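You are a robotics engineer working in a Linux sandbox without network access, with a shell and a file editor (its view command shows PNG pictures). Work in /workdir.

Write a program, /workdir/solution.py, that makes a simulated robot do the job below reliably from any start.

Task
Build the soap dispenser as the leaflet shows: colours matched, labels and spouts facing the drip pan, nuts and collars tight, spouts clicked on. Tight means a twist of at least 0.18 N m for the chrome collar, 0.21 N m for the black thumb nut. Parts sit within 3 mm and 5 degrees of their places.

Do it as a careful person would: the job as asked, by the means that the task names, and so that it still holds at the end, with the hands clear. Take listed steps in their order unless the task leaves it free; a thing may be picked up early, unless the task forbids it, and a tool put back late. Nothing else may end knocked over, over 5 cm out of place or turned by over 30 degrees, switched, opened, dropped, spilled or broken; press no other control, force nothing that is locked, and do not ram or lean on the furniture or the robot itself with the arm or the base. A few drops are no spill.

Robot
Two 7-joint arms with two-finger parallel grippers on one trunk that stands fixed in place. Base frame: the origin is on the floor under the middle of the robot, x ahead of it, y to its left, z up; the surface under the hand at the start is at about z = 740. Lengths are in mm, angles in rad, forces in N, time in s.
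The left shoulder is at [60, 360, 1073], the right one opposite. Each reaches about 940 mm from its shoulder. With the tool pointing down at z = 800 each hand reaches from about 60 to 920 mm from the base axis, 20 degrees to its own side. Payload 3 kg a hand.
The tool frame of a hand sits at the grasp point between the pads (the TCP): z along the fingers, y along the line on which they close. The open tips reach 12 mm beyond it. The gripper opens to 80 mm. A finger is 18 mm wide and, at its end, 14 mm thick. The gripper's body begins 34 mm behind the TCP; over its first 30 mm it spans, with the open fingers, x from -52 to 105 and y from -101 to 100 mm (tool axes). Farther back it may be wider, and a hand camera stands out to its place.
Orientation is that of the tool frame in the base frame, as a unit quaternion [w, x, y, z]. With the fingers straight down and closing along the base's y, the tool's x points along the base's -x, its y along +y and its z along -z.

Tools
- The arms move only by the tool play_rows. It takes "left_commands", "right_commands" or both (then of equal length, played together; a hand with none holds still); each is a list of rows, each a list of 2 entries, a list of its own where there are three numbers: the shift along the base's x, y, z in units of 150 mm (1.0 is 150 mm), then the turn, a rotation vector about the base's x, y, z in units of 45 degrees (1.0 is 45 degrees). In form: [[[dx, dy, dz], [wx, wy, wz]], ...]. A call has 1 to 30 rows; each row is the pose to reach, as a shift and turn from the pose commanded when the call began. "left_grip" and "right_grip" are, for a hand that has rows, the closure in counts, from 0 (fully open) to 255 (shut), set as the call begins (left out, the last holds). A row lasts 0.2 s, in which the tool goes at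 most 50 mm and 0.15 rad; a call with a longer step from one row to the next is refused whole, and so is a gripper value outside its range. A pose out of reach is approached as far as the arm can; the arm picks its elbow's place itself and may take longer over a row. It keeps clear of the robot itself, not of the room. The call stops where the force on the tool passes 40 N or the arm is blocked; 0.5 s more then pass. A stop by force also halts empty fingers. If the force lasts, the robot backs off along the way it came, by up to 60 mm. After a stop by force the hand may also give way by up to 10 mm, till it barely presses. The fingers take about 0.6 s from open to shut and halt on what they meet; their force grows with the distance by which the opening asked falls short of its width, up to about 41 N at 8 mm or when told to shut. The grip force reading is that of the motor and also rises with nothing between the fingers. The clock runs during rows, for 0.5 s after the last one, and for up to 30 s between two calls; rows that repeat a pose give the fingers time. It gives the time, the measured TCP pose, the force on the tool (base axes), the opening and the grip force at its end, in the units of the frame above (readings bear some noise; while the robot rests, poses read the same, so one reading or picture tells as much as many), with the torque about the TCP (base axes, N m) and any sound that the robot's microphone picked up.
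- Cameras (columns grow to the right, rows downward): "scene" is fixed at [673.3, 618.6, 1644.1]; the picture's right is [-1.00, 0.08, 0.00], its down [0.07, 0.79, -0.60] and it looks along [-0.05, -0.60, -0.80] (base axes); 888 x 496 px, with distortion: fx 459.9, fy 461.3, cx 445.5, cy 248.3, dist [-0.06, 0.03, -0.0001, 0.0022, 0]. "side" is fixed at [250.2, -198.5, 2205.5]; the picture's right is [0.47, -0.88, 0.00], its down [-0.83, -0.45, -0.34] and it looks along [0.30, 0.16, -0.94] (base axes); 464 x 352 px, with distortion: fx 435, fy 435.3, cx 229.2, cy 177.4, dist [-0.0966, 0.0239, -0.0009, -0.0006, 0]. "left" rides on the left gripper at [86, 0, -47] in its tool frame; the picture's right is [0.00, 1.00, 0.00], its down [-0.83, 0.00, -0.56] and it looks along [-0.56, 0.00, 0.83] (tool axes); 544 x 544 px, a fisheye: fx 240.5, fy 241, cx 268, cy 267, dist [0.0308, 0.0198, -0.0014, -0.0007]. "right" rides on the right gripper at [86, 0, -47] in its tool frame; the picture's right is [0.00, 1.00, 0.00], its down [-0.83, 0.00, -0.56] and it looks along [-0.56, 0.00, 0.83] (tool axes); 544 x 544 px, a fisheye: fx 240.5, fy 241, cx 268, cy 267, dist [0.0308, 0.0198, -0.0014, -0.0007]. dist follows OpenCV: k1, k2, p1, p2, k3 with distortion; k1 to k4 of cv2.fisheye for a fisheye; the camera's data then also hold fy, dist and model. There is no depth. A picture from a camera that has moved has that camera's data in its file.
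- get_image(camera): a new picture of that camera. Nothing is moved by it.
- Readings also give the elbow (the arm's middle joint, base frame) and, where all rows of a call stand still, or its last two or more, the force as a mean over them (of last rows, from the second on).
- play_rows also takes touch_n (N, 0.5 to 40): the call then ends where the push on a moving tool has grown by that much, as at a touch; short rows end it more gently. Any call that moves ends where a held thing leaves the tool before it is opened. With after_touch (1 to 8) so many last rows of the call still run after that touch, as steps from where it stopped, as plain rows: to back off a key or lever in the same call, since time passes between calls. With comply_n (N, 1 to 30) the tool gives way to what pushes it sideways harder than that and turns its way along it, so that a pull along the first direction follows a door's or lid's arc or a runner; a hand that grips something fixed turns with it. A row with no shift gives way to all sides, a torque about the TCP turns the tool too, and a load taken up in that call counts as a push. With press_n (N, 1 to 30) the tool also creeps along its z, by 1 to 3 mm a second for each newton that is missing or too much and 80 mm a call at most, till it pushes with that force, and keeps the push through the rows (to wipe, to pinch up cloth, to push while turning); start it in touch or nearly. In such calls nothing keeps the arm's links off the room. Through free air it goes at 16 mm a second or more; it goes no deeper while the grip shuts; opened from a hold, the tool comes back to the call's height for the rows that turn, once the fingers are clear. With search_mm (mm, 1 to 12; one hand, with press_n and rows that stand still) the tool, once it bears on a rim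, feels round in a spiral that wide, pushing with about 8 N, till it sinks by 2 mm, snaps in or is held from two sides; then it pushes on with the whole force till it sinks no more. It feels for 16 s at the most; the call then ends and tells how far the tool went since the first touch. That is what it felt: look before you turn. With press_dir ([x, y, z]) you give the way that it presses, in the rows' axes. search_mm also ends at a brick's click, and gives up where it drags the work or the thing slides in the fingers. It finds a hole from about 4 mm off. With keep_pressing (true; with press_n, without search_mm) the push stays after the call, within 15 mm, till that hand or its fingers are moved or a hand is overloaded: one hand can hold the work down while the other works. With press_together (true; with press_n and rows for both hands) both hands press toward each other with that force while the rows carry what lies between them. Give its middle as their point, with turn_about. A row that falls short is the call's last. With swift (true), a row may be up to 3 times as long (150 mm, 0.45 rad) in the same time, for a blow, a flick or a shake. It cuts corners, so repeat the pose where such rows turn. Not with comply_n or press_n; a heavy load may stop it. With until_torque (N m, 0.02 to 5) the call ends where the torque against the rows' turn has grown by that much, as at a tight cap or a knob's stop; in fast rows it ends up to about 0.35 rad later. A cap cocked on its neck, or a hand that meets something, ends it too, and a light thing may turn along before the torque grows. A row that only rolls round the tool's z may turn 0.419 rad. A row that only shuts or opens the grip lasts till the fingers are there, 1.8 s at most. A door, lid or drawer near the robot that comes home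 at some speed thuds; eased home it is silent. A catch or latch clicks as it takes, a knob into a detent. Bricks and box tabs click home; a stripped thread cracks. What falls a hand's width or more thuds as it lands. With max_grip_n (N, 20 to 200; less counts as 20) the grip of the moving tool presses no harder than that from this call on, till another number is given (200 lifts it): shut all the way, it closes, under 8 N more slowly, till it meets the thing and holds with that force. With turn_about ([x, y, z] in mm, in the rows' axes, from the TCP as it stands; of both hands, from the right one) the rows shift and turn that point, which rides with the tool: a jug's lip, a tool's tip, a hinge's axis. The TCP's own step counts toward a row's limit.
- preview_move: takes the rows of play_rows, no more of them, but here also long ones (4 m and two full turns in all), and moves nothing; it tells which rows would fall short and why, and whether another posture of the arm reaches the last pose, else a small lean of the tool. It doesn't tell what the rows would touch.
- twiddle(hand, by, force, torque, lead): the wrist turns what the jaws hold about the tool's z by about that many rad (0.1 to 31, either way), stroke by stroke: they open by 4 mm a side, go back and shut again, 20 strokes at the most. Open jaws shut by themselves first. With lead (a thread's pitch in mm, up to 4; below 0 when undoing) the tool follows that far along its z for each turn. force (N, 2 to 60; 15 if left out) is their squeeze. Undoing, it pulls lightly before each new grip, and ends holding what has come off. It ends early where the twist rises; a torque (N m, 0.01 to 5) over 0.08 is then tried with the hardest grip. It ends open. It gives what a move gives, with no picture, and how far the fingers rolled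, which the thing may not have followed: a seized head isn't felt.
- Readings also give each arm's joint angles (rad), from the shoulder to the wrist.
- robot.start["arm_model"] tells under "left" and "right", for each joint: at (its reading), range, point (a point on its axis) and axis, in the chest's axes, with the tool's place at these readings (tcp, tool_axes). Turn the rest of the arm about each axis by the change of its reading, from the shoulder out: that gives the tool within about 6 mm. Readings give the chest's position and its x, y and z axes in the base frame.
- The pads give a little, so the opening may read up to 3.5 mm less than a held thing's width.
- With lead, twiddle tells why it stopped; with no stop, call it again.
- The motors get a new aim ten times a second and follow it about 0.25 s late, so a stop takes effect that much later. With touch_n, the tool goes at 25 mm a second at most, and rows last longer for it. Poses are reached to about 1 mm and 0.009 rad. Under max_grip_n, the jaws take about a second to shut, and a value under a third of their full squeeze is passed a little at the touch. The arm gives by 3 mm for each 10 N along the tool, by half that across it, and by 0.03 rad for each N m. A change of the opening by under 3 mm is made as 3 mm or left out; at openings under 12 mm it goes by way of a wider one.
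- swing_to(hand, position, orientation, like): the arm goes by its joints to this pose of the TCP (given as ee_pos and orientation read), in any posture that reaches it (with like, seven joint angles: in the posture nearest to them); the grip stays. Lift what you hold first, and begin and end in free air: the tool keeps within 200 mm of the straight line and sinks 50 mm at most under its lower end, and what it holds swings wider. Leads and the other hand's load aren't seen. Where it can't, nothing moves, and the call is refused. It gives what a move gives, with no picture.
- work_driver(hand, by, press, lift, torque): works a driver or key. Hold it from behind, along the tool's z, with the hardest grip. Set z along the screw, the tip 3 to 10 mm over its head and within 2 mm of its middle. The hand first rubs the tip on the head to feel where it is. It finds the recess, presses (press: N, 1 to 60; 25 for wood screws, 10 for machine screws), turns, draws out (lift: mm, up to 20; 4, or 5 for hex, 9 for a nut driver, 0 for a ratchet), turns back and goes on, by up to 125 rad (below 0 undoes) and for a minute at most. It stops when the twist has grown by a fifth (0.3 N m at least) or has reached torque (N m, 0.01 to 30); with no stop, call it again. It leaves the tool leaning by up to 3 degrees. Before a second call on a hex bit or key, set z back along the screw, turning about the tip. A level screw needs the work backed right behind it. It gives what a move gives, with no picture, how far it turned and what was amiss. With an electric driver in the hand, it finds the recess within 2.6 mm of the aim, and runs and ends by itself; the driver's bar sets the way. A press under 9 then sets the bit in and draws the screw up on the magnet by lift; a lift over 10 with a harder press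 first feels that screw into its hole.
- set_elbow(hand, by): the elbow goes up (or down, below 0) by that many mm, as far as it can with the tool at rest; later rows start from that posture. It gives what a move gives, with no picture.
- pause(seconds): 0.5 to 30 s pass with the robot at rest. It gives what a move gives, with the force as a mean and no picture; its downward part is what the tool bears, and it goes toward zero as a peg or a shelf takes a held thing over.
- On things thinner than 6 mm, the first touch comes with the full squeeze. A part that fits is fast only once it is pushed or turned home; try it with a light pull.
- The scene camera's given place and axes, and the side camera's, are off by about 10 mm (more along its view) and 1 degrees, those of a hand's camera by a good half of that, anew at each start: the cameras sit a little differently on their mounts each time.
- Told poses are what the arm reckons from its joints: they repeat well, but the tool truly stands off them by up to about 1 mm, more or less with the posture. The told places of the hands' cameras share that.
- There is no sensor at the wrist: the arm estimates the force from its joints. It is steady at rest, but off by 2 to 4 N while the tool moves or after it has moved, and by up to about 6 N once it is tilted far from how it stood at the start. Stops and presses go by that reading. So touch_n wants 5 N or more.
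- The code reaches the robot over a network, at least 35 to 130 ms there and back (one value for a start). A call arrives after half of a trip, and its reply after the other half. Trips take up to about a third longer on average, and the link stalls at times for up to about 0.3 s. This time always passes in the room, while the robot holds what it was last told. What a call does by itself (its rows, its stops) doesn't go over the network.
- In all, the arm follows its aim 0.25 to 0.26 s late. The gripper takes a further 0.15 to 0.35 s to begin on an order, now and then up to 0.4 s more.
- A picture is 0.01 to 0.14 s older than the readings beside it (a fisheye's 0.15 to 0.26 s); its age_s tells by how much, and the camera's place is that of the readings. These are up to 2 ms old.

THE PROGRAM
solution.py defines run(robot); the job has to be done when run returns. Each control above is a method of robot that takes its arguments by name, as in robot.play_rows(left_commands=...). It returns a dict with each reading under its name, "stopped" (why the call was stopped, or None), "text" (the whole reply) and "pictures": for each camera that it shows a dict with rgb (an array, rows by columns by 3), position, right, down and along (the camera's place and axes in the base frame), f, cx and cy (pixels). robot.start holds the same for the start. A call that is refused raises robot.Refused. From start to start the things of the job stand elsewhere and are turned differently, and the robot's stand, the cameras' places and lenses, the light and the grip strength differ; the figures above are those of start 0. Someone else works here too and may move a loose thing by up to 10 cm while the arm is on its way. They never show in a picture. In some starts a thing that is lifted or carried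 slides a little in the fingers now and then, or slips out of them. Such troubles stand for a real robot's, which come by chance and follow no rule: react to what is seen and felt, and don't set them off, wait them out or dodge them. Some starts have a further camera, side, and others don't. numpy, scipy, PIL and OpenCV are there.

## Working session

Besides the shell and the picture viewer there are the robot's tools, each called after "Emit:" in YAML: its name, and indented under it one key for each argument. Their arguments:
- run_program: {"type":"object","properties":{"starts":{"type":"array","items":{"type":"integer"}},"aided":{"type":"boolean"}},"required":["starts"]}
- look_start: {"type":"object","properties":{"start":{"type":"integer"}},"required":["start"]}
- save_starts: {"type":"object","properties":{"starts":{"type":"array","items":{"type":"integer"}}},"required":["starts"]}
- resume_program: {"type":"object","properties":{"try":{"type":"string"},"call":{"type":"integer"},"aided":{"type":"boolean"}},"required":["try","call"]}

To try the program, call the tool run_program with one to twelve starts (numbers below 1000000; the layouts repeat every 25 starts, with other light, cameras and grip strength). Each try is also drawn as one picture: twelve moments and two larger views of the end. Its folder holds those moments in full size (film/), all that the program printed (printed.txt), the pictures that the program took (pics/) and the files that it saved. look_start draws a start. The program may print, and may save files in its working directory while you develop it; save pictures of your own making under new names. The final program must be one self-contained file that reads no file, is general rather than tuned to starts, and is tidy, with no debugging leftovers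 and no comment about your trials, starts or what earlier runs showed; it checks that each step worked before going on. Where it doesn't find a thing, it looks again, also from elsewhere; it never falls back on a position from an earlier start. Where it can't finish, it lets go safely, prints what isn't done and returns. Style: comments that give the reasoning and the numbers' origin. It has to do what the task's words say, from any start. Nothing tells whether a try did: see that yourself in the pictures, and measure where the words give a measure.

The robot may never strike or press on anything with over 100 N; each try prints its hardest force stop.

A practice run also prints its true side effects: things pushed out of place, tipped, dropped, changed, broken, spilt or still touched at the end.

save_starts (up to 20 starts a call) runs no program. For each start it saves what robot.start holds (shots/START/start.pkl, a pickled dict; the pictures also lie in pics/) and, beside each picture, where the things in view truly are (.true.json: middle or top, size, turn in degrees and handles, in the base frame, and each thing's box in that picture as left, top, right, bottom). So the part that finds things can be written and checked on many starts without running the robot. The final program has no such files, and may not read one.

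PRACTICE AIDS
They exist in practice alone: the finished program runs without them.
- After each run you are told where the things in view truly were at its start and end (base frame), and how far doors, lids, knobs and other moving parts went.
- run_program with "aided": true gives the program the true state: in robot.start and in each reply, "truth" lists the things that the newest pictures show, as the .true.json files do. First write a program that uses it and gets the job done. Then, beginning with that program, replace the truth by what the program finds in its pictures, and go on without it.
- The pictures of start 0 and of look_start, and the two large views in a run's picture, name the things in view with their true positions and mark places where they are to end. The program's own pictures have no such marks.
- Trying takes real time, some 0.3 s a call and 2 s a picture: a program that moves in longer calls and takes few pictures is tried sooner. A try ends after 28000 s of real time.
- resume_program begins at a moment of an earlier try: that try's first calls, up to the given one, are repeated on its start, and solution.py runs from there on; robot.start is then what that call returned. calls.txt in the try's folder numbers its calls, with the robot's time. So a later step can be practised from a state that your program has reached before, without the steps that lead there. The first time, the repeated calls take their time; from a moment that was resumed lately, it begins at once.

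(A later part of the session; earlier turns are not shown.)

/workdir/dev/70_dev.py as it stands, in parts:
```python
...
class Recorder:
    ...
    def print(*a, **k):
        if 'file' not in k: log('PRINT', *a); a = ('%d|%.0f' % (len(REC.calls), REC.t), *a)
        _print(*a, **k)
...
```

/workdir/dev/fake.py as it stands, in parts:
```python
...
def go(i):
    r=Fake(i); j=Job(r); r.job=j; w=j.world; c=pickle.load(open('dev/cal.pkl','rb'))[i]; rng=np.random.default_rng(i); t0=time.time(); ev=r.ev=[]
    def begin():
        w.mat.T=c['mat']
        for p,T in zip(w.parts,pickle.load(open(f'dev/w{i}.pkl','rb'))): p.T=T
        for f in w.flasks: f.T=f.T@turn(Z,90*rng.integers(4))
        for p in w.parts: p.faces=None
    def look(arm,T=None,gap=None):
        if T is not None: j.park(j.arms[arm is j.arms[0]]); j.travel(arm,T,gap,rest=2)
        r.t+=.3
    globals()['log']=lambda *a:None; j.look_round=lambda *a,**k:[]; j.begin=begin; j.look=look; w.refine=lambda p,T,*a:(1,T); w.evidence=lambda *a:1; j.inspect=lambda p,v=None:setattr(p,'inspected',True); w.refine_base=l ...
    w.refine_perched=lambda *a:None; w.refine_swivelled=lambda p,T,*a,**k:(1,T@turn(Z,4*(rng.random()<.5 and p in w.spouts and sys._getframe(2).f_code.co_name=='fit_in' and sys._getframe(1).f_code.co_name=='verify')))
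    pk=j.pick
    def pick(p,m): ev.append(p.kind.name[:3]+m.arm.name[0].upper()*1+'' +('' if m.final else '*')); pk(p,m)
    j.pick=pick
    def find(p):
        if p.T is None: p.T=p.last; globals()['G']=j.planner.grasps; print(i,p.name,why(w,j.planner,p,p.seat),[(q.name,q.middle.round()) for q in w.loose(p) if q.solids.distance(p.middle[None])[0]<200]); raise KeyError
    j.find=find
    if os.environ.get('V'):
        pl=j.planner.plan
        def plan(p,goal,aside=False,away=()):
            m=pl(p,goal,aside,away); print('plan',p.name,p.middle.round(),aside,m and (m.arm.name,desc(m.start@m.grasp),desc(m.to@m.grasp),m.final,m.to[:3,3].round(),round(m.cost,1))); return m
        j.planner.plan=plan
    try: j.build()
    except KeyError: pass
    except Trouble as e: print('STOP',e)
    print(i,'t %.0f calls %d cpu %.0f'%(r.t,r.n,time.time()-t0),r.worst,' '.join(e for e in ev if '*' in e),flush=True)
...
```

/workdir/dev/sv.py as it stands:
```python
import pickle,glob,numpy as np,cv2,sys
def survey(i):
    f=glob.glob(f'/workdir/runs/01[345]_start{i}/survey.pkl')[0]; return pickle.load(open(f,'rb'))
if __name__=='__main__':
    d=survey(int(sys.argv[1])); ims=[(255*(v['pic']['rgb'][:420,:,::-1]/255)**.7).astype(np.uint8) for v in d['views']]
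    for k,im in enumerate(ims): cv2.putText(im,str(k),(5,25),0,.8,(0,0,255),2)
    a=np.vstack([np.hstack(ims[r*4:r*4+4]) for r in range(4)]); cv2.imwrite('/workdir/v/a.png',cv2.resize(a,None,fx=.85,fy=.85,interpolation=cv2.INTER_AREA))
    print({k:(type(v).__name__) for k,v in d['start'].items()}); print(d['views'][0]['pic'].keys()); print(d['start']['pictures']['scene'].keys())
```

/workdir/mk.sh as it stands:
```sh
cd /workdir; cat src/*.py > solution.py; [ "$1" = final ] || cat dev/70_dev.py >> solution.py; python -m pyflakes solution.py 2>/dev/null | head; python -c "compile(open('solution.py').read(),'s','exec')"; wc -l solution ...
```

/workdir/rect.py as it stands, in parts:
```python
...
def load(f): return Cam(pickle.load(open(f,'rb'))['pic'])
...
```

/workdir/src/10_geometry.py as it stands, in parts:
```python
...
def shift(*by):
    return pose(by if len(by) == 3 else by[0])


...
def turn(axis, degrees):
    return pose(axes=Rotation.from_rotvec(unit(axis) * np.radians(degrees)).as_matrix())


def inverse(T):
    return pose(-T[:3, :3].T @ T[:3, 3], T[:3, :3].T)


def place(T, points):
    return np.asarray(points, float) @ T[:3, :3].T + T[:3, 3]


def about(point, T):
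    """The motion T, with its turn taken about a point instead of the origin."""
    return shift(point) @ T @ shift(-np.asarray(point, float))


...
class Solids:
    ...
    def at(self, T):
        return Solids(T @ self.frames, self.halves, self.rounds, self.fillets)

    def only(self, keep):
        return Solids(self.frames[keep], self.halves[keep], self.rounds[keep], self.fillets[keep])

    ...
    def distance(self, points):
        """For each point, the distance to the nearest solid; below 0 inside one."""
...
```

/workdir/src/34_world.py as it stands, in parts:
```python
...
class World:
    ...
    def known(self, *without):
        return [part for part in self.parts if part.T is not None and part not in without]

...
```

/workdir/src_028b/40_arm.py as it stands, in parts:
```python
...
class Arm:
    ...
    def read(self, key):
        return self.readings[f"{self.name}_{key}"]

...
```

```bash
cd /workdir && cat > dev/mix.py <<'EOF'
exec(open('/workdir/dev/env.py').read())
cal=pickle.load(open('dev/cal.pkl','rb'))
W=[pickle.load(open(f'dev/w{i}.pkl','rb')) for i in range(25)]
for n in range(1000,1048):
    rng=np.random.default_rng(n); w=World(); i=n%25; M=cal[i]['mat']; w.mat.T=M
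    fixed=[k for k,p in enumerate(w.parts) if p.kind.name in('base','bar','tile','pump','leaflet')]
    for k in fixed: w.parts[k].T=W[i][k]
    bench=w.bench.at(M)
    for k,p in enumerate(w.parts):
        if k in fixed: continue
        same=[q for q,o in enumerate(w.parts) if o.kind is p.kind]
        for _ in range(3000):
            j=rng.integers(25); S=W[j][rng.choice(same)]
            if S is None: continue
            T=M@inverse(cal[j]['mat'])@S
            T=shift(*rng.normal(0,12,2),0)@about(place(T,p.kind.middle),turn(Z,rng.uniform(0,360) if p.kind.radius<80 else rng.normal(0,10)))@T
            sk=place(T,p.kind.skin); L=place(inverse(M),sk)
            others=sum((o.solids for o in w.known(p)),bench.only(slice(2,None)))
            if others.distance(sk).min()<(9 if p.kind.radius<80 else 4): continue
            if bench.only([0,1]).distance(sk).min()<-1.5 or L[:,0].min()<-186: continue
            foot=L[L[:,2]<L[:,2].min()+1]
            on_mat=(np.abs(foot[:,0])<160)&(np.abs(foot[:,1])<390)
            if L[:,2].min()>-3 and on_mat.mean()<0.9: continue
            p.T=T; break
        else: print('fail',n,p.name)
    pickle.dump([p.T for p in w.parts],open(f'dev/w{n}.pkl','wb'))
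EOF
python dev/mix.py && sed -e 's/r=Fake(i); j=Job(r)/r=Fake(i%25); j=Job(r)/; s/pickle.load(open(.dev\/cal.pkl.,.rb.))\[i\]/pickle.load(open("dev\/cal.pkl","rb"))[i%25]/' dev/fake.py > dev/fake2.py && grep -n "i%25" dev/fake2.py | cut -c1-150
(python dev/fake2.py $(seq 1000 2 1038) > /tmp/fa.txt 2>&1 &) ; (python dev/fake2.py $(seq 1001 2 1039) > /tmp/fb.txt 2>&1 &) ; sleep 500; cat /tmp/fa.txt /tmp/fb.txt | cut -c1-260
```

```text
44:    r=Fake(i%25); j=Job(r); r.job=j; w=j.world; c=pickle.load(open("dev/cal.pkl","rb"))[i%25]; rng=np.random.default_rng(i); t0=time.time(); ev=r.e
1000 t 1074 calls 512 cpu 53 (9.2, 31, ['fit_in', 'advance']) barR* flaL* nutL* spoR*
1002 t 1042 calls 502 cpu 41 (9.2, 31, ['fit_in', 'advance']) barR* nutL*
1004 t 1078 calls 523 cpu 49 (9.2, 31, ['fit_in', 'advance']) barR* colL* spoR* spoR*
1006 t 1062 calls 508 cpu 49 (9.2, 41, ['fit_in', 'advance']) griR* barR* flaL* nutL* spoR*
1008 t 1063 calls 514 cpu 43 (5.8, 485, ['fit_in', 'advance']) barR* colL*
1010 t 1038 calls 499 cpu 53 (8.8, 494, ['fit_in', 'advance']) barR* flaL* nutL* spoR*
1012 t 1054 calls 508 cpu 54 (9.2, 30, ['fit_in', 'advance']) barR* colL* colL*
1014 t 1075 calls 523 cpu 56 (9.2, 31, ['fit_in', 'advance']) barR* flaL* nutL*
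1016 t 1167 calls 569 cpu 64 (9.2, 31, ['fit_in', 'advance']) barR* flaL* flaL* nutL* colL* spoR*
1001 t 1079 calls 522 cpu 53 (9.2, 31, ['fit_in', 'advance']) barR* flaL* nutL* colL*
1003 t 1102 calls 531 cpu 52 (5.5, 482, ['fit_in', 'advance']) barR* flaL* flaL* colL* nutL* spoR*
1005 t 1148 calls 568 cpu 57 (9.2, 31, ['fit_in', 'advance']) barR* flaL* flaL* nutL* colL* spoR*
1007 t 1096 calls 530 cpu 49 (6.1, 323, ['approach', 'advance']) barR* flaL* nutL* nutL* colL* spoR*
1009 t 1069 calls 512 cpu 49 (9.2, 31, ['fit_in', 'advance']) barR* flaL* nutL* spoR*
1011 t 1149 calls 558 cpu 61 (9.2, 31, ['fit_in', 'advance']) barR* flaL* flaL* nutL* spoR* spoR*
1013 t 1099 calls 531 cpu 72 (9.2, 41, ['fit_in', 'advance']) flaL* flaR* barR* flaL* nutL*
1015 t 1041 calls 498 cpu 56 (5.7, 402, ['set_down', 'advance']) barR* flaL* colL*
```

```bash
sleep 560; tail -n +10 /tmp/fa.txt | cut -c1-260; tail -n +9 /tmp/fb.txt | cut -c1-260; pgrep -fa fake2 | cut -c1-40
```

```text
1018 t 1073 calls 515 cpu 56 (9.2, 30, ['fit_in', 'advance']) barR* flaL* colL*
1020 t 1037 calls 509 cpu 48 (9.2, 31, ['fit_in', 'advance']) barL* spoR* spoR*
1022 t 981 calls 472 cpu 47 (9.2, 30, ['fit_in', 'advance']) barL* spoR*
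1024 t 1114 calls 545 cpu 54 (6.7, 302, ['approach', 'advance']) barR* nutL* spoR* spoR*
1026 t 1095 calls 530 cpu 53 (8.3, 501, ['fit_in', 'advance']) barR* nutL* colL* colL* spoR*
1028 t 1120 calls 545 cpu 51 (9.2, 31, ['fit_in', 'advance']) barR* flaL* flaL* nutL* colL*
1030 t 1169 calls 580 cpu 56 (3.8, 551, ['fit_in', 'advance']) barR* flaL* nutL* colL* spoR*
1032 t 1006 calls 478 cpu 46 (9.2, 31, ['fit_in', 'advance']) barR* spoR*
1034 t 1046 calls 509 cpu 45 (9.2, 30, ['fit_in', 'advance']) barR* nutL* spoR*
1036 t 1086 calls 520 cpu 53 (8.5, 54, ['fit_in', 'advance']) barR* flaL* nutL* colL* spoR*
1038 t 1043 calls 502 cpu 48 (5.6, 485, ['fit_in', 'advance']) barR* nutL* spoR*
1017 t 1077 calls 518 cpu 67 (7.2, 492, ['fit_in', 'advance']) spoR* barR* flaL* flaL* nutL* spoR*
1019 t 1128 calls 536 cpu 59 (9.2, 30, ['fit_in', 'advance']) barR* flaL* nutL* colL* colL*
1021 t 1024 calls 494 cpu 50 (5.9, 18, ['set_down', 'advance']) griR* barR* flaL* nutL*
1023 t 1154 calls 557 cpu 65 (9.2, 31, ['fit_in', 'advance']) barR* flaL* flaL* nutL* colL* spoR*
1025 t 1053 calls 511 cpu 48 (9.2, 31, ['fit_in', 'advance']) barR* nutL* colL*
1027 t 1072 calls 514 cpu 43 (9.2, 31, ['fit_in', 'advance']) barR* flaL* nutL* spoR*
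1029 t 1080 calls 523 cpu 54 (5.2, 460, ['set_down', 'advance']) barR* flaL* colL* spoR*
1031 t 1051 calls 509 cpu 50 (8.4, 413, ['set_down', 'advance']) barR* colL* nutL* colL*
1033 t 1079 calls 521 cpu 44 (8.8, 483, ['set_down', 'advance']) barR* nutL* colL* spoR*
1035 t 1033 calls 499 cpu 50 (4.8, 494, ['fit_in', 'advance']) barR* flaL* nutL*
1037 t 1104 calls 540 cpu 54 (9.2, 30, ['fit_in', 'advance']) barR* flaL* nutL* spoR* spoR*
```

```bash
cd /workdir && sleep 20; pkill -f fake2; bash mk.sh final && md5sum solution.py && cp solution.py solution_029.py && grep -n -i -E "open\(|pickle|truth|log\(|debug|TODO" solution.py; free -m
```

```text
2549 solution.py
b9386c8813cacd0fe920c5b9702e25b3  solution.py
               total        used        free      shared  buff/cache   available
Mem:            3984         410        3318          13         515        3574
Swap:              0           0           0
```

Emit:
run_program:
  starts: [302,305,308,311,314,317]

```text
start 302: the program ran to its end; ended at 1619 s after 852 calls; force stops 0; side effects: none; picture: runs/029_start302/film.png
truly, at the start (base frame, mm): white drip pan middle [600.0, -23.0, 755.0], turned -101.0 degrees; steel grid middle [665.0, -323.0, 758.0], turned 82.0 degrees; green flask middle [855.0, 186.0, 803.0], turned 128.0 degrees; green name tile middle [628.0, 285.0, 762.0], turned -90.0 degrees; white pump middle [858.0, -290.0, 812.0], turned -90.0 degrees; orange flask middle [800.0, 312.0, 803.0], turned 163.0 degrees; orange name tile middle [628.0, 145.0, 762.0], turned -90.0 degrees; white pump middle [858.0, -345.0, 812.0], turned -90.0 degrees; purple flask middle [958.0, 297.0, 795.0], turned -84.0 degrees; purple name tile middle [628.0, 215.0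, 762.0], turned -90.0 degrees; white pump middle [858.0, -400.0, 812.0], turned -90.0 degrees; steel locking bar middle [871.0, -60.0, 762.0], turned -90.0 degrees; chrome collar middle [773.0, 150.0, 757.0], turned -90.0 degrees; green spout middle [771.0, -359.0, 759.0], turned 38.0 degrees; chrome collar middle [692.0, 169.0, 757.0], turned -31.0 degrees; orange spout middle [750.0, -275.0, 759.0], turned -90.0 degrees
truly, at the end (base frame, mm): white drip pan middle [715.0, -61.0, 767.0], turned -90.0 degrees; steel grid middle [715.0, -60.0, 774.0], turned 90.0 degrees; green flask middle [786.0, 11.0, 815.0], turned -90.0 degrees; green name tile middle [751.0, 11.0, 774.0], turned -91.0 degrees; white pump middle [785.0, 11.0, 841.0], turned -61.0 degrees; orange flask middle [785.0, -61.0, 815.0], turned -91.0 degrees; orange name tile middle [750.0, -60.0, 774.0], turned -90.0 degrees; white pump middle [785.0, -62.0, 841.0], turned -66.0 degrees; purple flask middle [784.0, -133.0, 815.0], turned -92.0 degrees; purple name tile middle [750.0, -132.0, 774.0], turned -90.0 degrees; white pump middle [784.0, -132.0, 841.0], turned -71.0 degrees; steel locking bar middle [785.0, -60.0, 853.0], turned 89.0 degrees; chrome collar middle [784.0, -133.0, 868.0], turned -107.0 degrees; green spout middle [763.0, 11.0, 903.0], turned -90.0 degrees; chrome collar middle [785.0, -61.0, 868.0], turned -63.0 degrees; orange spout middle [762.0, -61.0, 903.0], turned -91.0 degrees
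bar: it slipped out of the fingers
The dispenser is built.

start 305: the program ran to its end; ended at 1354 s after 735 calls; force stops 1, the hardest at 40 N; side effects: none; picture: runs/029_start305/film.png
truly, at the start (base frame, mm): white drip pan middle [610.0, -79.0, 755.0], turned 105.0 degrees; steel grid middle [628.0, -320.0, 758.0], turned -90.0 degrees; green flask middle [894.0, 246.0, 803.0], turned -135.0 degrees; green name tile middle [628.0, 285.0, 762.0], turned -90.0 degrees; white pump middle [858.0, -290.0, 812.0], turned -90.0 degrees; orange flask middle [684.0, 167.0, 803.0], turned -48.0 degrees; orange name tile middle [628.0, 145.0, 762.0], turned -90.0 degrees; white pump middle [858.0, -345.0, 812.0], turned -90.0 degrees; purple flask middle [853.0, 145.0, 803.0], turned -90.0 degrees; purple name tile middle [628.0, 215.0, 762.0], turned -90.0 degrees; white pump middle [858.0, -400.0, 812.0], turned -90.0 degrees; steel locking bar middle [871.0, -60.0, 762.0], turned -90.0 degrees; chrome collar middle [773.0, 150.0, 757.0], turned -90.0 degrees; green spout middle [756.0, -493.0, 751.0], turned -123.0 degrees; chrome collar middle [589.0, 208.0, 757.0], turned 172.0 degrees; orange spout middle [702.0, -278.0, 759.0], turned -88.0 degrees
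truly, at the end (base frame, mm): white drip pan middle [715.0, -60.0, 767.0], turned 90.0 degrees; steel grid middle [716.0, -59.0, 774.0], turned -90.0 degrees; green flask middle [785.0, 11.0, 815.0], turned -91.0 degrees; green name tile middle [750.0, 11.0, 774.0], turned -91.0 degrees; white pump middle [786.0, 10.0, 841.0], turned -71.0 degrees; orange flask middle [784.0, -61.0, 815.0], turned -92.0 degrees; orange name tile middle [750.0, -60.0, 774.0], turned -92.0 degrees; white pump middle [784.0, -60.0, 841.0], turned -63.0 degrees; purple flask middle [783.0, -133.0, 815.0], turned -92.0 degrees; purple name tile middle [749.0, -132.0, 774.0], turned -91.0 degrees; white pump middle [783.0, -133.0, 841.0], turned -78.0 degrees; steel locking bar middle [785.0, -60.0, 853.0], turned 89.0 degrees; chrome collar middle [783.0, -133.0, 868.0], turned -103.0 degrees; green spout middle [762.0, 11.0, 903.0], turned -91.0 degrees; chrome collar middle [784.0, -61.0, 868.0], turned 145.0 degrees; orange spout middle [761.0, -60.0, 903.0], turned -92.0 degrees
The dispenser is built.

start 308: the program ran to its end; ended at 1580 s after 817 calls; force stops 0; side effects: none; picture: runs/029_start308/film.png
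truly, at the start (base frame, mm): white drip pan middle [610.0, -3.0, 755.0], turned 99.0 degrees; steel grid middle [640.0, -410.0, 758.0], turned -66.0 degrees; green flask middle [853.0, 220.0, 803.0], turned -90.0 degrees; green name tile middle [628.0, 285.0, 762.0], turned -90.0 degrees; white pump middle [858.0, -290.0, 812.0], turned -90.0 degrees; orange flask middle [853.0, 295.0, 803.0], turned -90.0 degrees; orange name tile middle [628.0, 145.0, 762.0], turned -90.0 degrees; white pump middle [858.0, -345.0, 812.0], turned -90.0 degrees; purple flask middle [853.0, 145.0, 803.0], turned -90.0 degrees; purple name tile middle [628.0, 215.0, 762.0], turned -90.0 degrees; white pump middle [858.0, -400.0, 812.0], turned -90.0 degrees; steel locking bar middle [871.0, -60.0, 762.0], turned -90.0 degrees; chrome collar middle [710.0, 288.0, 757.0], turned -147.0 degrees; green spout middle [882.0, -523.0, 751.0], turned 8.0 degrees; chrome collar middle [591.0, 155.0, 757.0], turned -22.0 degrees; orange spout middle [822.0, -271.0, 759.0], turned -180.0 degrees
truly, at the end (base frame, mm): white drip pan middle [716.0, -59.0, 767.0], turned 90.0 degrees; steel grid middle [716.0, -59.0, 774.0], turned 90.0 degrees; green flask middle [784.0, 12.0, 815.0], turned -91.0 degrees; green name tile middle [750.0, 12.0, 774.0], turned -90.0 degrees; white pump middle [784.0, 11.0, 841.0], turned -70.0 degrees; orange flask middle [784.0, -60.0, 815.0], turned -91.0 degrees; orange name tile middle [750.0, -60.0, 774.0], turned -90.0 degrees; white pump middle [784.0, -59.0, 841.0], turned -68.0 degrees; purple flask middle [784.0, -133.0, 815.0], turned -91.0 degrees; purple name tile middle [750.0, -132.0, 774.0], turned -90.0 degrees; white pump middle [784.0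, -132.0, 841.0], turned -74.0 degrees; steel locking bar middle [784.0, -61.0, 853.0], turned 89.0 degrees; chrome collar middle [784.0, -60.0, 868.0], turned 173.0 degrees; green spout middle [761.0, 12.0, 903.0], turned -90.0 degrees; chrome collar middle [784.0, -133.0, 868.0], turned -51.0 degrees; orange spout middle [761.0, -60.0, 903.0], turned -91.0 degrees
green spout: it slipped out of the fingers
The dispenser is built.

start 311: the program ran to its end; ended at 1646 s after 856 calls; force stops 0; side effects: none; picture: runs/029_start311/film.png
truly, at the start (base frame, mm): white drip pan middle [581.0, -32.0, 754.0], turned 85.0 degrees; steel grid middle [604.0, -291.0, 758.0], turned -70.0 degrees; green flask middle [853.0, 220.0, 803.0], turned -90.0 degrees; green name tile middle [628.0, 285.0, 762.0], turned -90.0 degrees; white pump middle [858.0, -290.0, 812.0], turned -90.0 degrees; orange flask middle [779.0, 224.0, 803.0], turned -171.0 degrees; orange name tile middle [628.0, 145.0, 762.0], turned -90.0 degrees; white pump middle [858.0, -345.0, 812.0], turned -90.0 degrees; purple flask middle [878.0, 144.0, 803.0], turned 115.0 degrees; purple name tile middle [628.0, 215.0, 762.0], turned -90.0 degrees; white pump middle [858.0, -400.0, 812.0], turned -90.0 degrees; steel locking bar middle [871.0, -60.0, 762.0], turned -90.0 degrees; chrome collar middle [693.0, 302.0, 757.0], turned 106.0 degrees; green spout middle [868.0, -513.0, 751.0], turned -85.0 degrees; chrome collar middle [583.0, 151.0, 755.0], turned -65.0 degrees; orange spout middle [813.0, -266.0, 759.0], turned 178.0 degrees
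truly, at the end (base frame, mm): white drip pan middle [716.0, -61.0, 767.0], turned 89.0 degrees; steel grid middle [717.0, -60.0, 774.0], turned 89.0 degrees; green flask middle [785.0, 11.0, 815.0], turned -92.0 degrees; green name tile middle [750.0, 11.0, 774.0], turned -90.0 degrees; white pump middle [785.0, 10.0, 841.0], turned -68.0 degrees; orange flask middle [784.0, -61.0, 815.0], turned -92.0 degrees; orange name tile middle [749.0, -60.0, 774.0], turned -91.0 degrees; white pump middle [784.0, -62.0, 841.0], turned -71.0 degrees; purple flask middle [783.0, -133.0, 815.0], turned -92.0 degrees; purple name tile middle [749.0, -133.0, 774.0], turned -91.0 degrees; white pump middle [783.0, -133.0, 841.0], turned -111.0 degrees; steel locking bar middle [785.0, -61.0, 853.0], turned -91.0 degrees; chrome collar middle [785.0, 11.0, 868.0], turned 58.0 degrees; green spout middle [762.0, 11.0, 903.0], turned -90.0 degrees; chrome collar middle [783.0, -133.0, 868.0], turned -115.0 degrees; orange spout middle [761.0, -61.0, 903.0], turned -91.0 degrees
pump: it slipped out of the fingers
The dispenser is built.

start 314: the program ran to its end; ended at 1589 s after 796 calls; force stops 0; side effects: none; picture: runs/029_start314/film.png
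truly, at the start (base frame, mm): white drip pan middle [634.0, -10.0, 755.0], turned -91.0 degrees; steel grid middle [631.0, -290.0, 758.0], turned 86.0 degrees; green flask middle [610.0, 367.0, 795.0], turned -67.0 degrees; green name tile middle [628.0, 285.0, 762.0], turned -90.0 degrees; white pump middle [858.0, -290.0, 812.0], turned -90.0 degrees; orange flask middle [898.0, 291.0, 803.0], turned -136.0 degrees; orange name tile middle [628.0, 145.0, 762.0], turned -90.0 degrees; white pump middle [858.0, -345.0, 812.0], turned -90.0 degrees; purple flask middle [865.0, 133.0, 803.0], turned -166.0 degrees; purple name tile middle [628.0, 215.0, 762.0], turned -90.0 degrees; white pump middle [858.0, -400.0, 812.0], turned -90.0 degrees; steel locking bar middle [871.0, -60.0, 762.0], turned -90.0 degrees; chrome collar middle [708.0, 214.0, 757.0], turned 56.0 degrees; green spout middle [772.0, -502.0, 751.0], turned 167.0 degrees; chrome collar middle [790.0, 212.0, 757.0], turned -78.0 degrees; orange spout middle [803.0, -289.0, 759.0], turned -1.0 degrees
truly, at the end (base frame, mm): white drip pan middle [713.0, -61.0, 767.0], turned -90.0 degrees; steel grid middle [714.0, -61.0, 774.0], turned 90.0 degrees; green flask middle [783.0, 11.0, 815.0], turned -91.0 degrees; green name tile middle [748.0, 11.0, 774.0], turned -90.0 degrees; white pump middle [782.0, 10.0, 841.0], turned -70.0 degrees; orange flask middle [782.0, -61.0, 815.0], turned -91.0 degrees; orange name tile middle [748.0, -61.0, 774.0], turned -90.0 degrees; white pump middle [782.0, -61.0, 841.0], turned -78.0 degrees; purple flask middle [782.0, -133.0, 815.0], turned -91.0 degrees; purple name tile middle [748.0, -133.0, 774.0], turned -90.0 degrees; white pump middle [782.0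, -134.0, 841.0], turned -84.0 degrees; steel locking bar middle [782.0, -60.0, 853.0], turned 90.0 degrees; chrome collar middle [782.0, -61.0, 868.0], turned 19.0 degrees; green spout middle [760.0, 10.0, 903.0], turned -89.0 degrees; chrome collar middle [782.0, -133.0, 868.0], turned -118.0 degrees; orange spout middle [759.0, -61.0, 903.0], turned -90.0 degrees
bar: it slipped out of the fingers
bar: it slipped out of the fingers
pump: it slipped out of the fingers
The dispenser is built.

start 317: the program ran to its end; ended at 1438 s after 753 calls; force stops 0; side effects: none; picture: runs/029_start317/film.png
truly, at the start (base frame, mm): white drip pan middle [617.0, -26.0, 755.0], turned 86.0 degrees; steel grid middle [677.0, -446.0, 758.0], turned 101.0 degrees; green flask middle [681.0, 213.0, 803.0], turned 68.0 degrees; green name tile middle [628.0, 285.0, 762.0], turned -90.0 degrees; white pump middle [858.0, -290.0, 812.0], turned -90.0 degrees; orange flask middle [682.0, 303.0, 803.0], turned 83.0 degrees; orange name tile middle [628.0, 145.0, 762.0], turned -90.0 degrees; white pump middle [858.0, -345.0, 812.0], turned -90.0 degrees; purple flask middle [942.0, 256.0, 799.0], turned -144.0 degrees; purple name tile middle [628.0, 215.0, 762.0], turned -90.0 degrees; white pump middle [858.0, -400.0, 812.0], turned -90.0 degrees; steel locking bar middle [871.0, -60.0, 762.0], turned -90.0 degrees; chrome collar middle [589.0, 148.0, 757.0], turned -79.0 degrees; green spout middle [834.0, -502.0, 751.0], turned -14.0 degrees; chrome collar middle [770.0, 264.0, 757.0], turned 18.0 degrees; orange spout middle [750.0, -275.0, 759.0], turned -90.0 degrees
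truly, at the end (base frame, mm): white drip pan middle [714.0, -59.0, 767.0], turned 90.0 degrees; steel grid middle [714.0, -59.0, 774.0], turned -91.0 degrees; green flask middle [784.0, 12.0, 815.0], turned -91.0 degrees; green name tile middle [749.0, 12.0, 774.0], turned -90.0 degrees; white pump middle [783.0, 13.0, 841.0], turned -72.0 degrees; orange flask middle [784.0, -60.0, 815.0], turned -91.0 degrees; orange name tile middle [749.0, -60.0, 774.0], turned -90.0 degrees; white pump middle [784.0, -59.0, 841.0], turned 78.0 degrees; purple flask middle [783.0, -132.0, 815.0], turned -91.0 degrees; purple name tile middle [749.0, -132.0, 774.0], turned -90.0 degrees; white pump middle [783.0, -132.0, 841.0], turned -74.0 degrees; steel locking bar middle [785.0, -60.0, 853.0], turned 90.0 degrees; chrome collar middle [783.0, -132.0, 868.0], turned -102.0 degrees; green spout middle [761.0, 12.0, 903.0], turned -90.0 degrees; chrome collar middle [784.0, -60.0, 868.0], turned -24.0 degrees; orange spout middle [761.0, -59.0, 903.0], turned -91.0 degrees
pump: it slipped out of the fingers
The dispenser is built.
```

```bash
cd /workdir && ls runs/029_start302 runs/029_start302/film && python -c "
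import cv2; print(cv2.imread('runs/029_start302/film.png').shape)"; tail -5 runs/029_start302/calls.txt | cut -c1-200; grep -n -i -B1 -A1 'force' runs/029_start305/calls.txt | cut -c1-220 | head -20
```

```text
runs/029_start302:
calls.txt
film
film.png
pics
printed.txt
solution.py

runs/029_start302/film:
00_0s.png
01_39s.png
02_107s.png
03_188s.png
04_278s.png
05_388s.png
06_537s.png
07_743s.png
08_970s.png
09_1202s.png
10_1406s.png
11_1619s.png
(1000, 1280, 3)
848 1608.0 s swing_to
849 1612.0 s play_rows
850 1612.1 s get_image
851 1615.2 s set_elbow
852 1618.9 s play_rows
```

View /workdir/runs/029_start314/film.png

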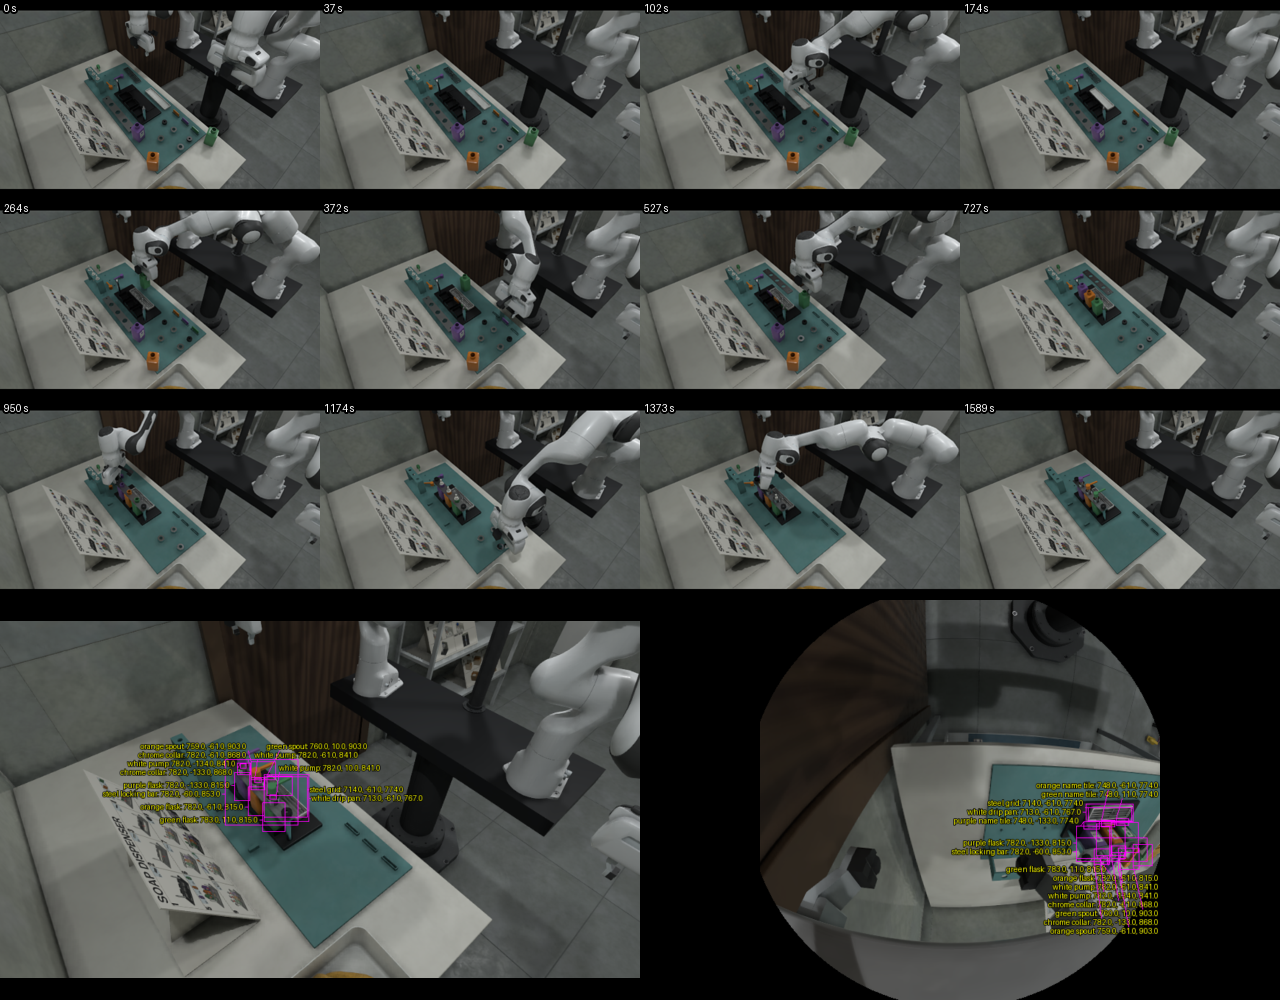

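```bash
cd /workdir && cat > dev/last.py <<'EOF'
import sys,glob,cv2,numpy as np,re
ims=[]
for d in sorted(glob.glob(f'runs/{sys.argv[1]}_start*')):
    fs=sorted(glob.glob(d+'/pics/*.png'),key=lambda f:int(re.findall(r'(\d+)_',f.split('/')[-1])[0]))
    row=[]
    for f in fs[-5:]:
        im=cv2.imread(f); im=(255*(im/255.)**.7).astype(np.uint8)[40:440,72:472]; im=cv2.resize(im,(340,340),interpolation=cv2.INTER_AREA)
        cv2.putText(im,d[-3:],(3,14),0,.5,(0,255,255),1); row.append(im)
    ims.append(np.hstack(row))
cv2.imwrite('/tmp/lastA.png',np.vstack(ims[:3]))
if len(ims)>3: cv2.imwrite('/tmp/lastB.png',np.vstack(ims[3:]))
EOF
python dev/last.py 029
```

```text
(no output)
```

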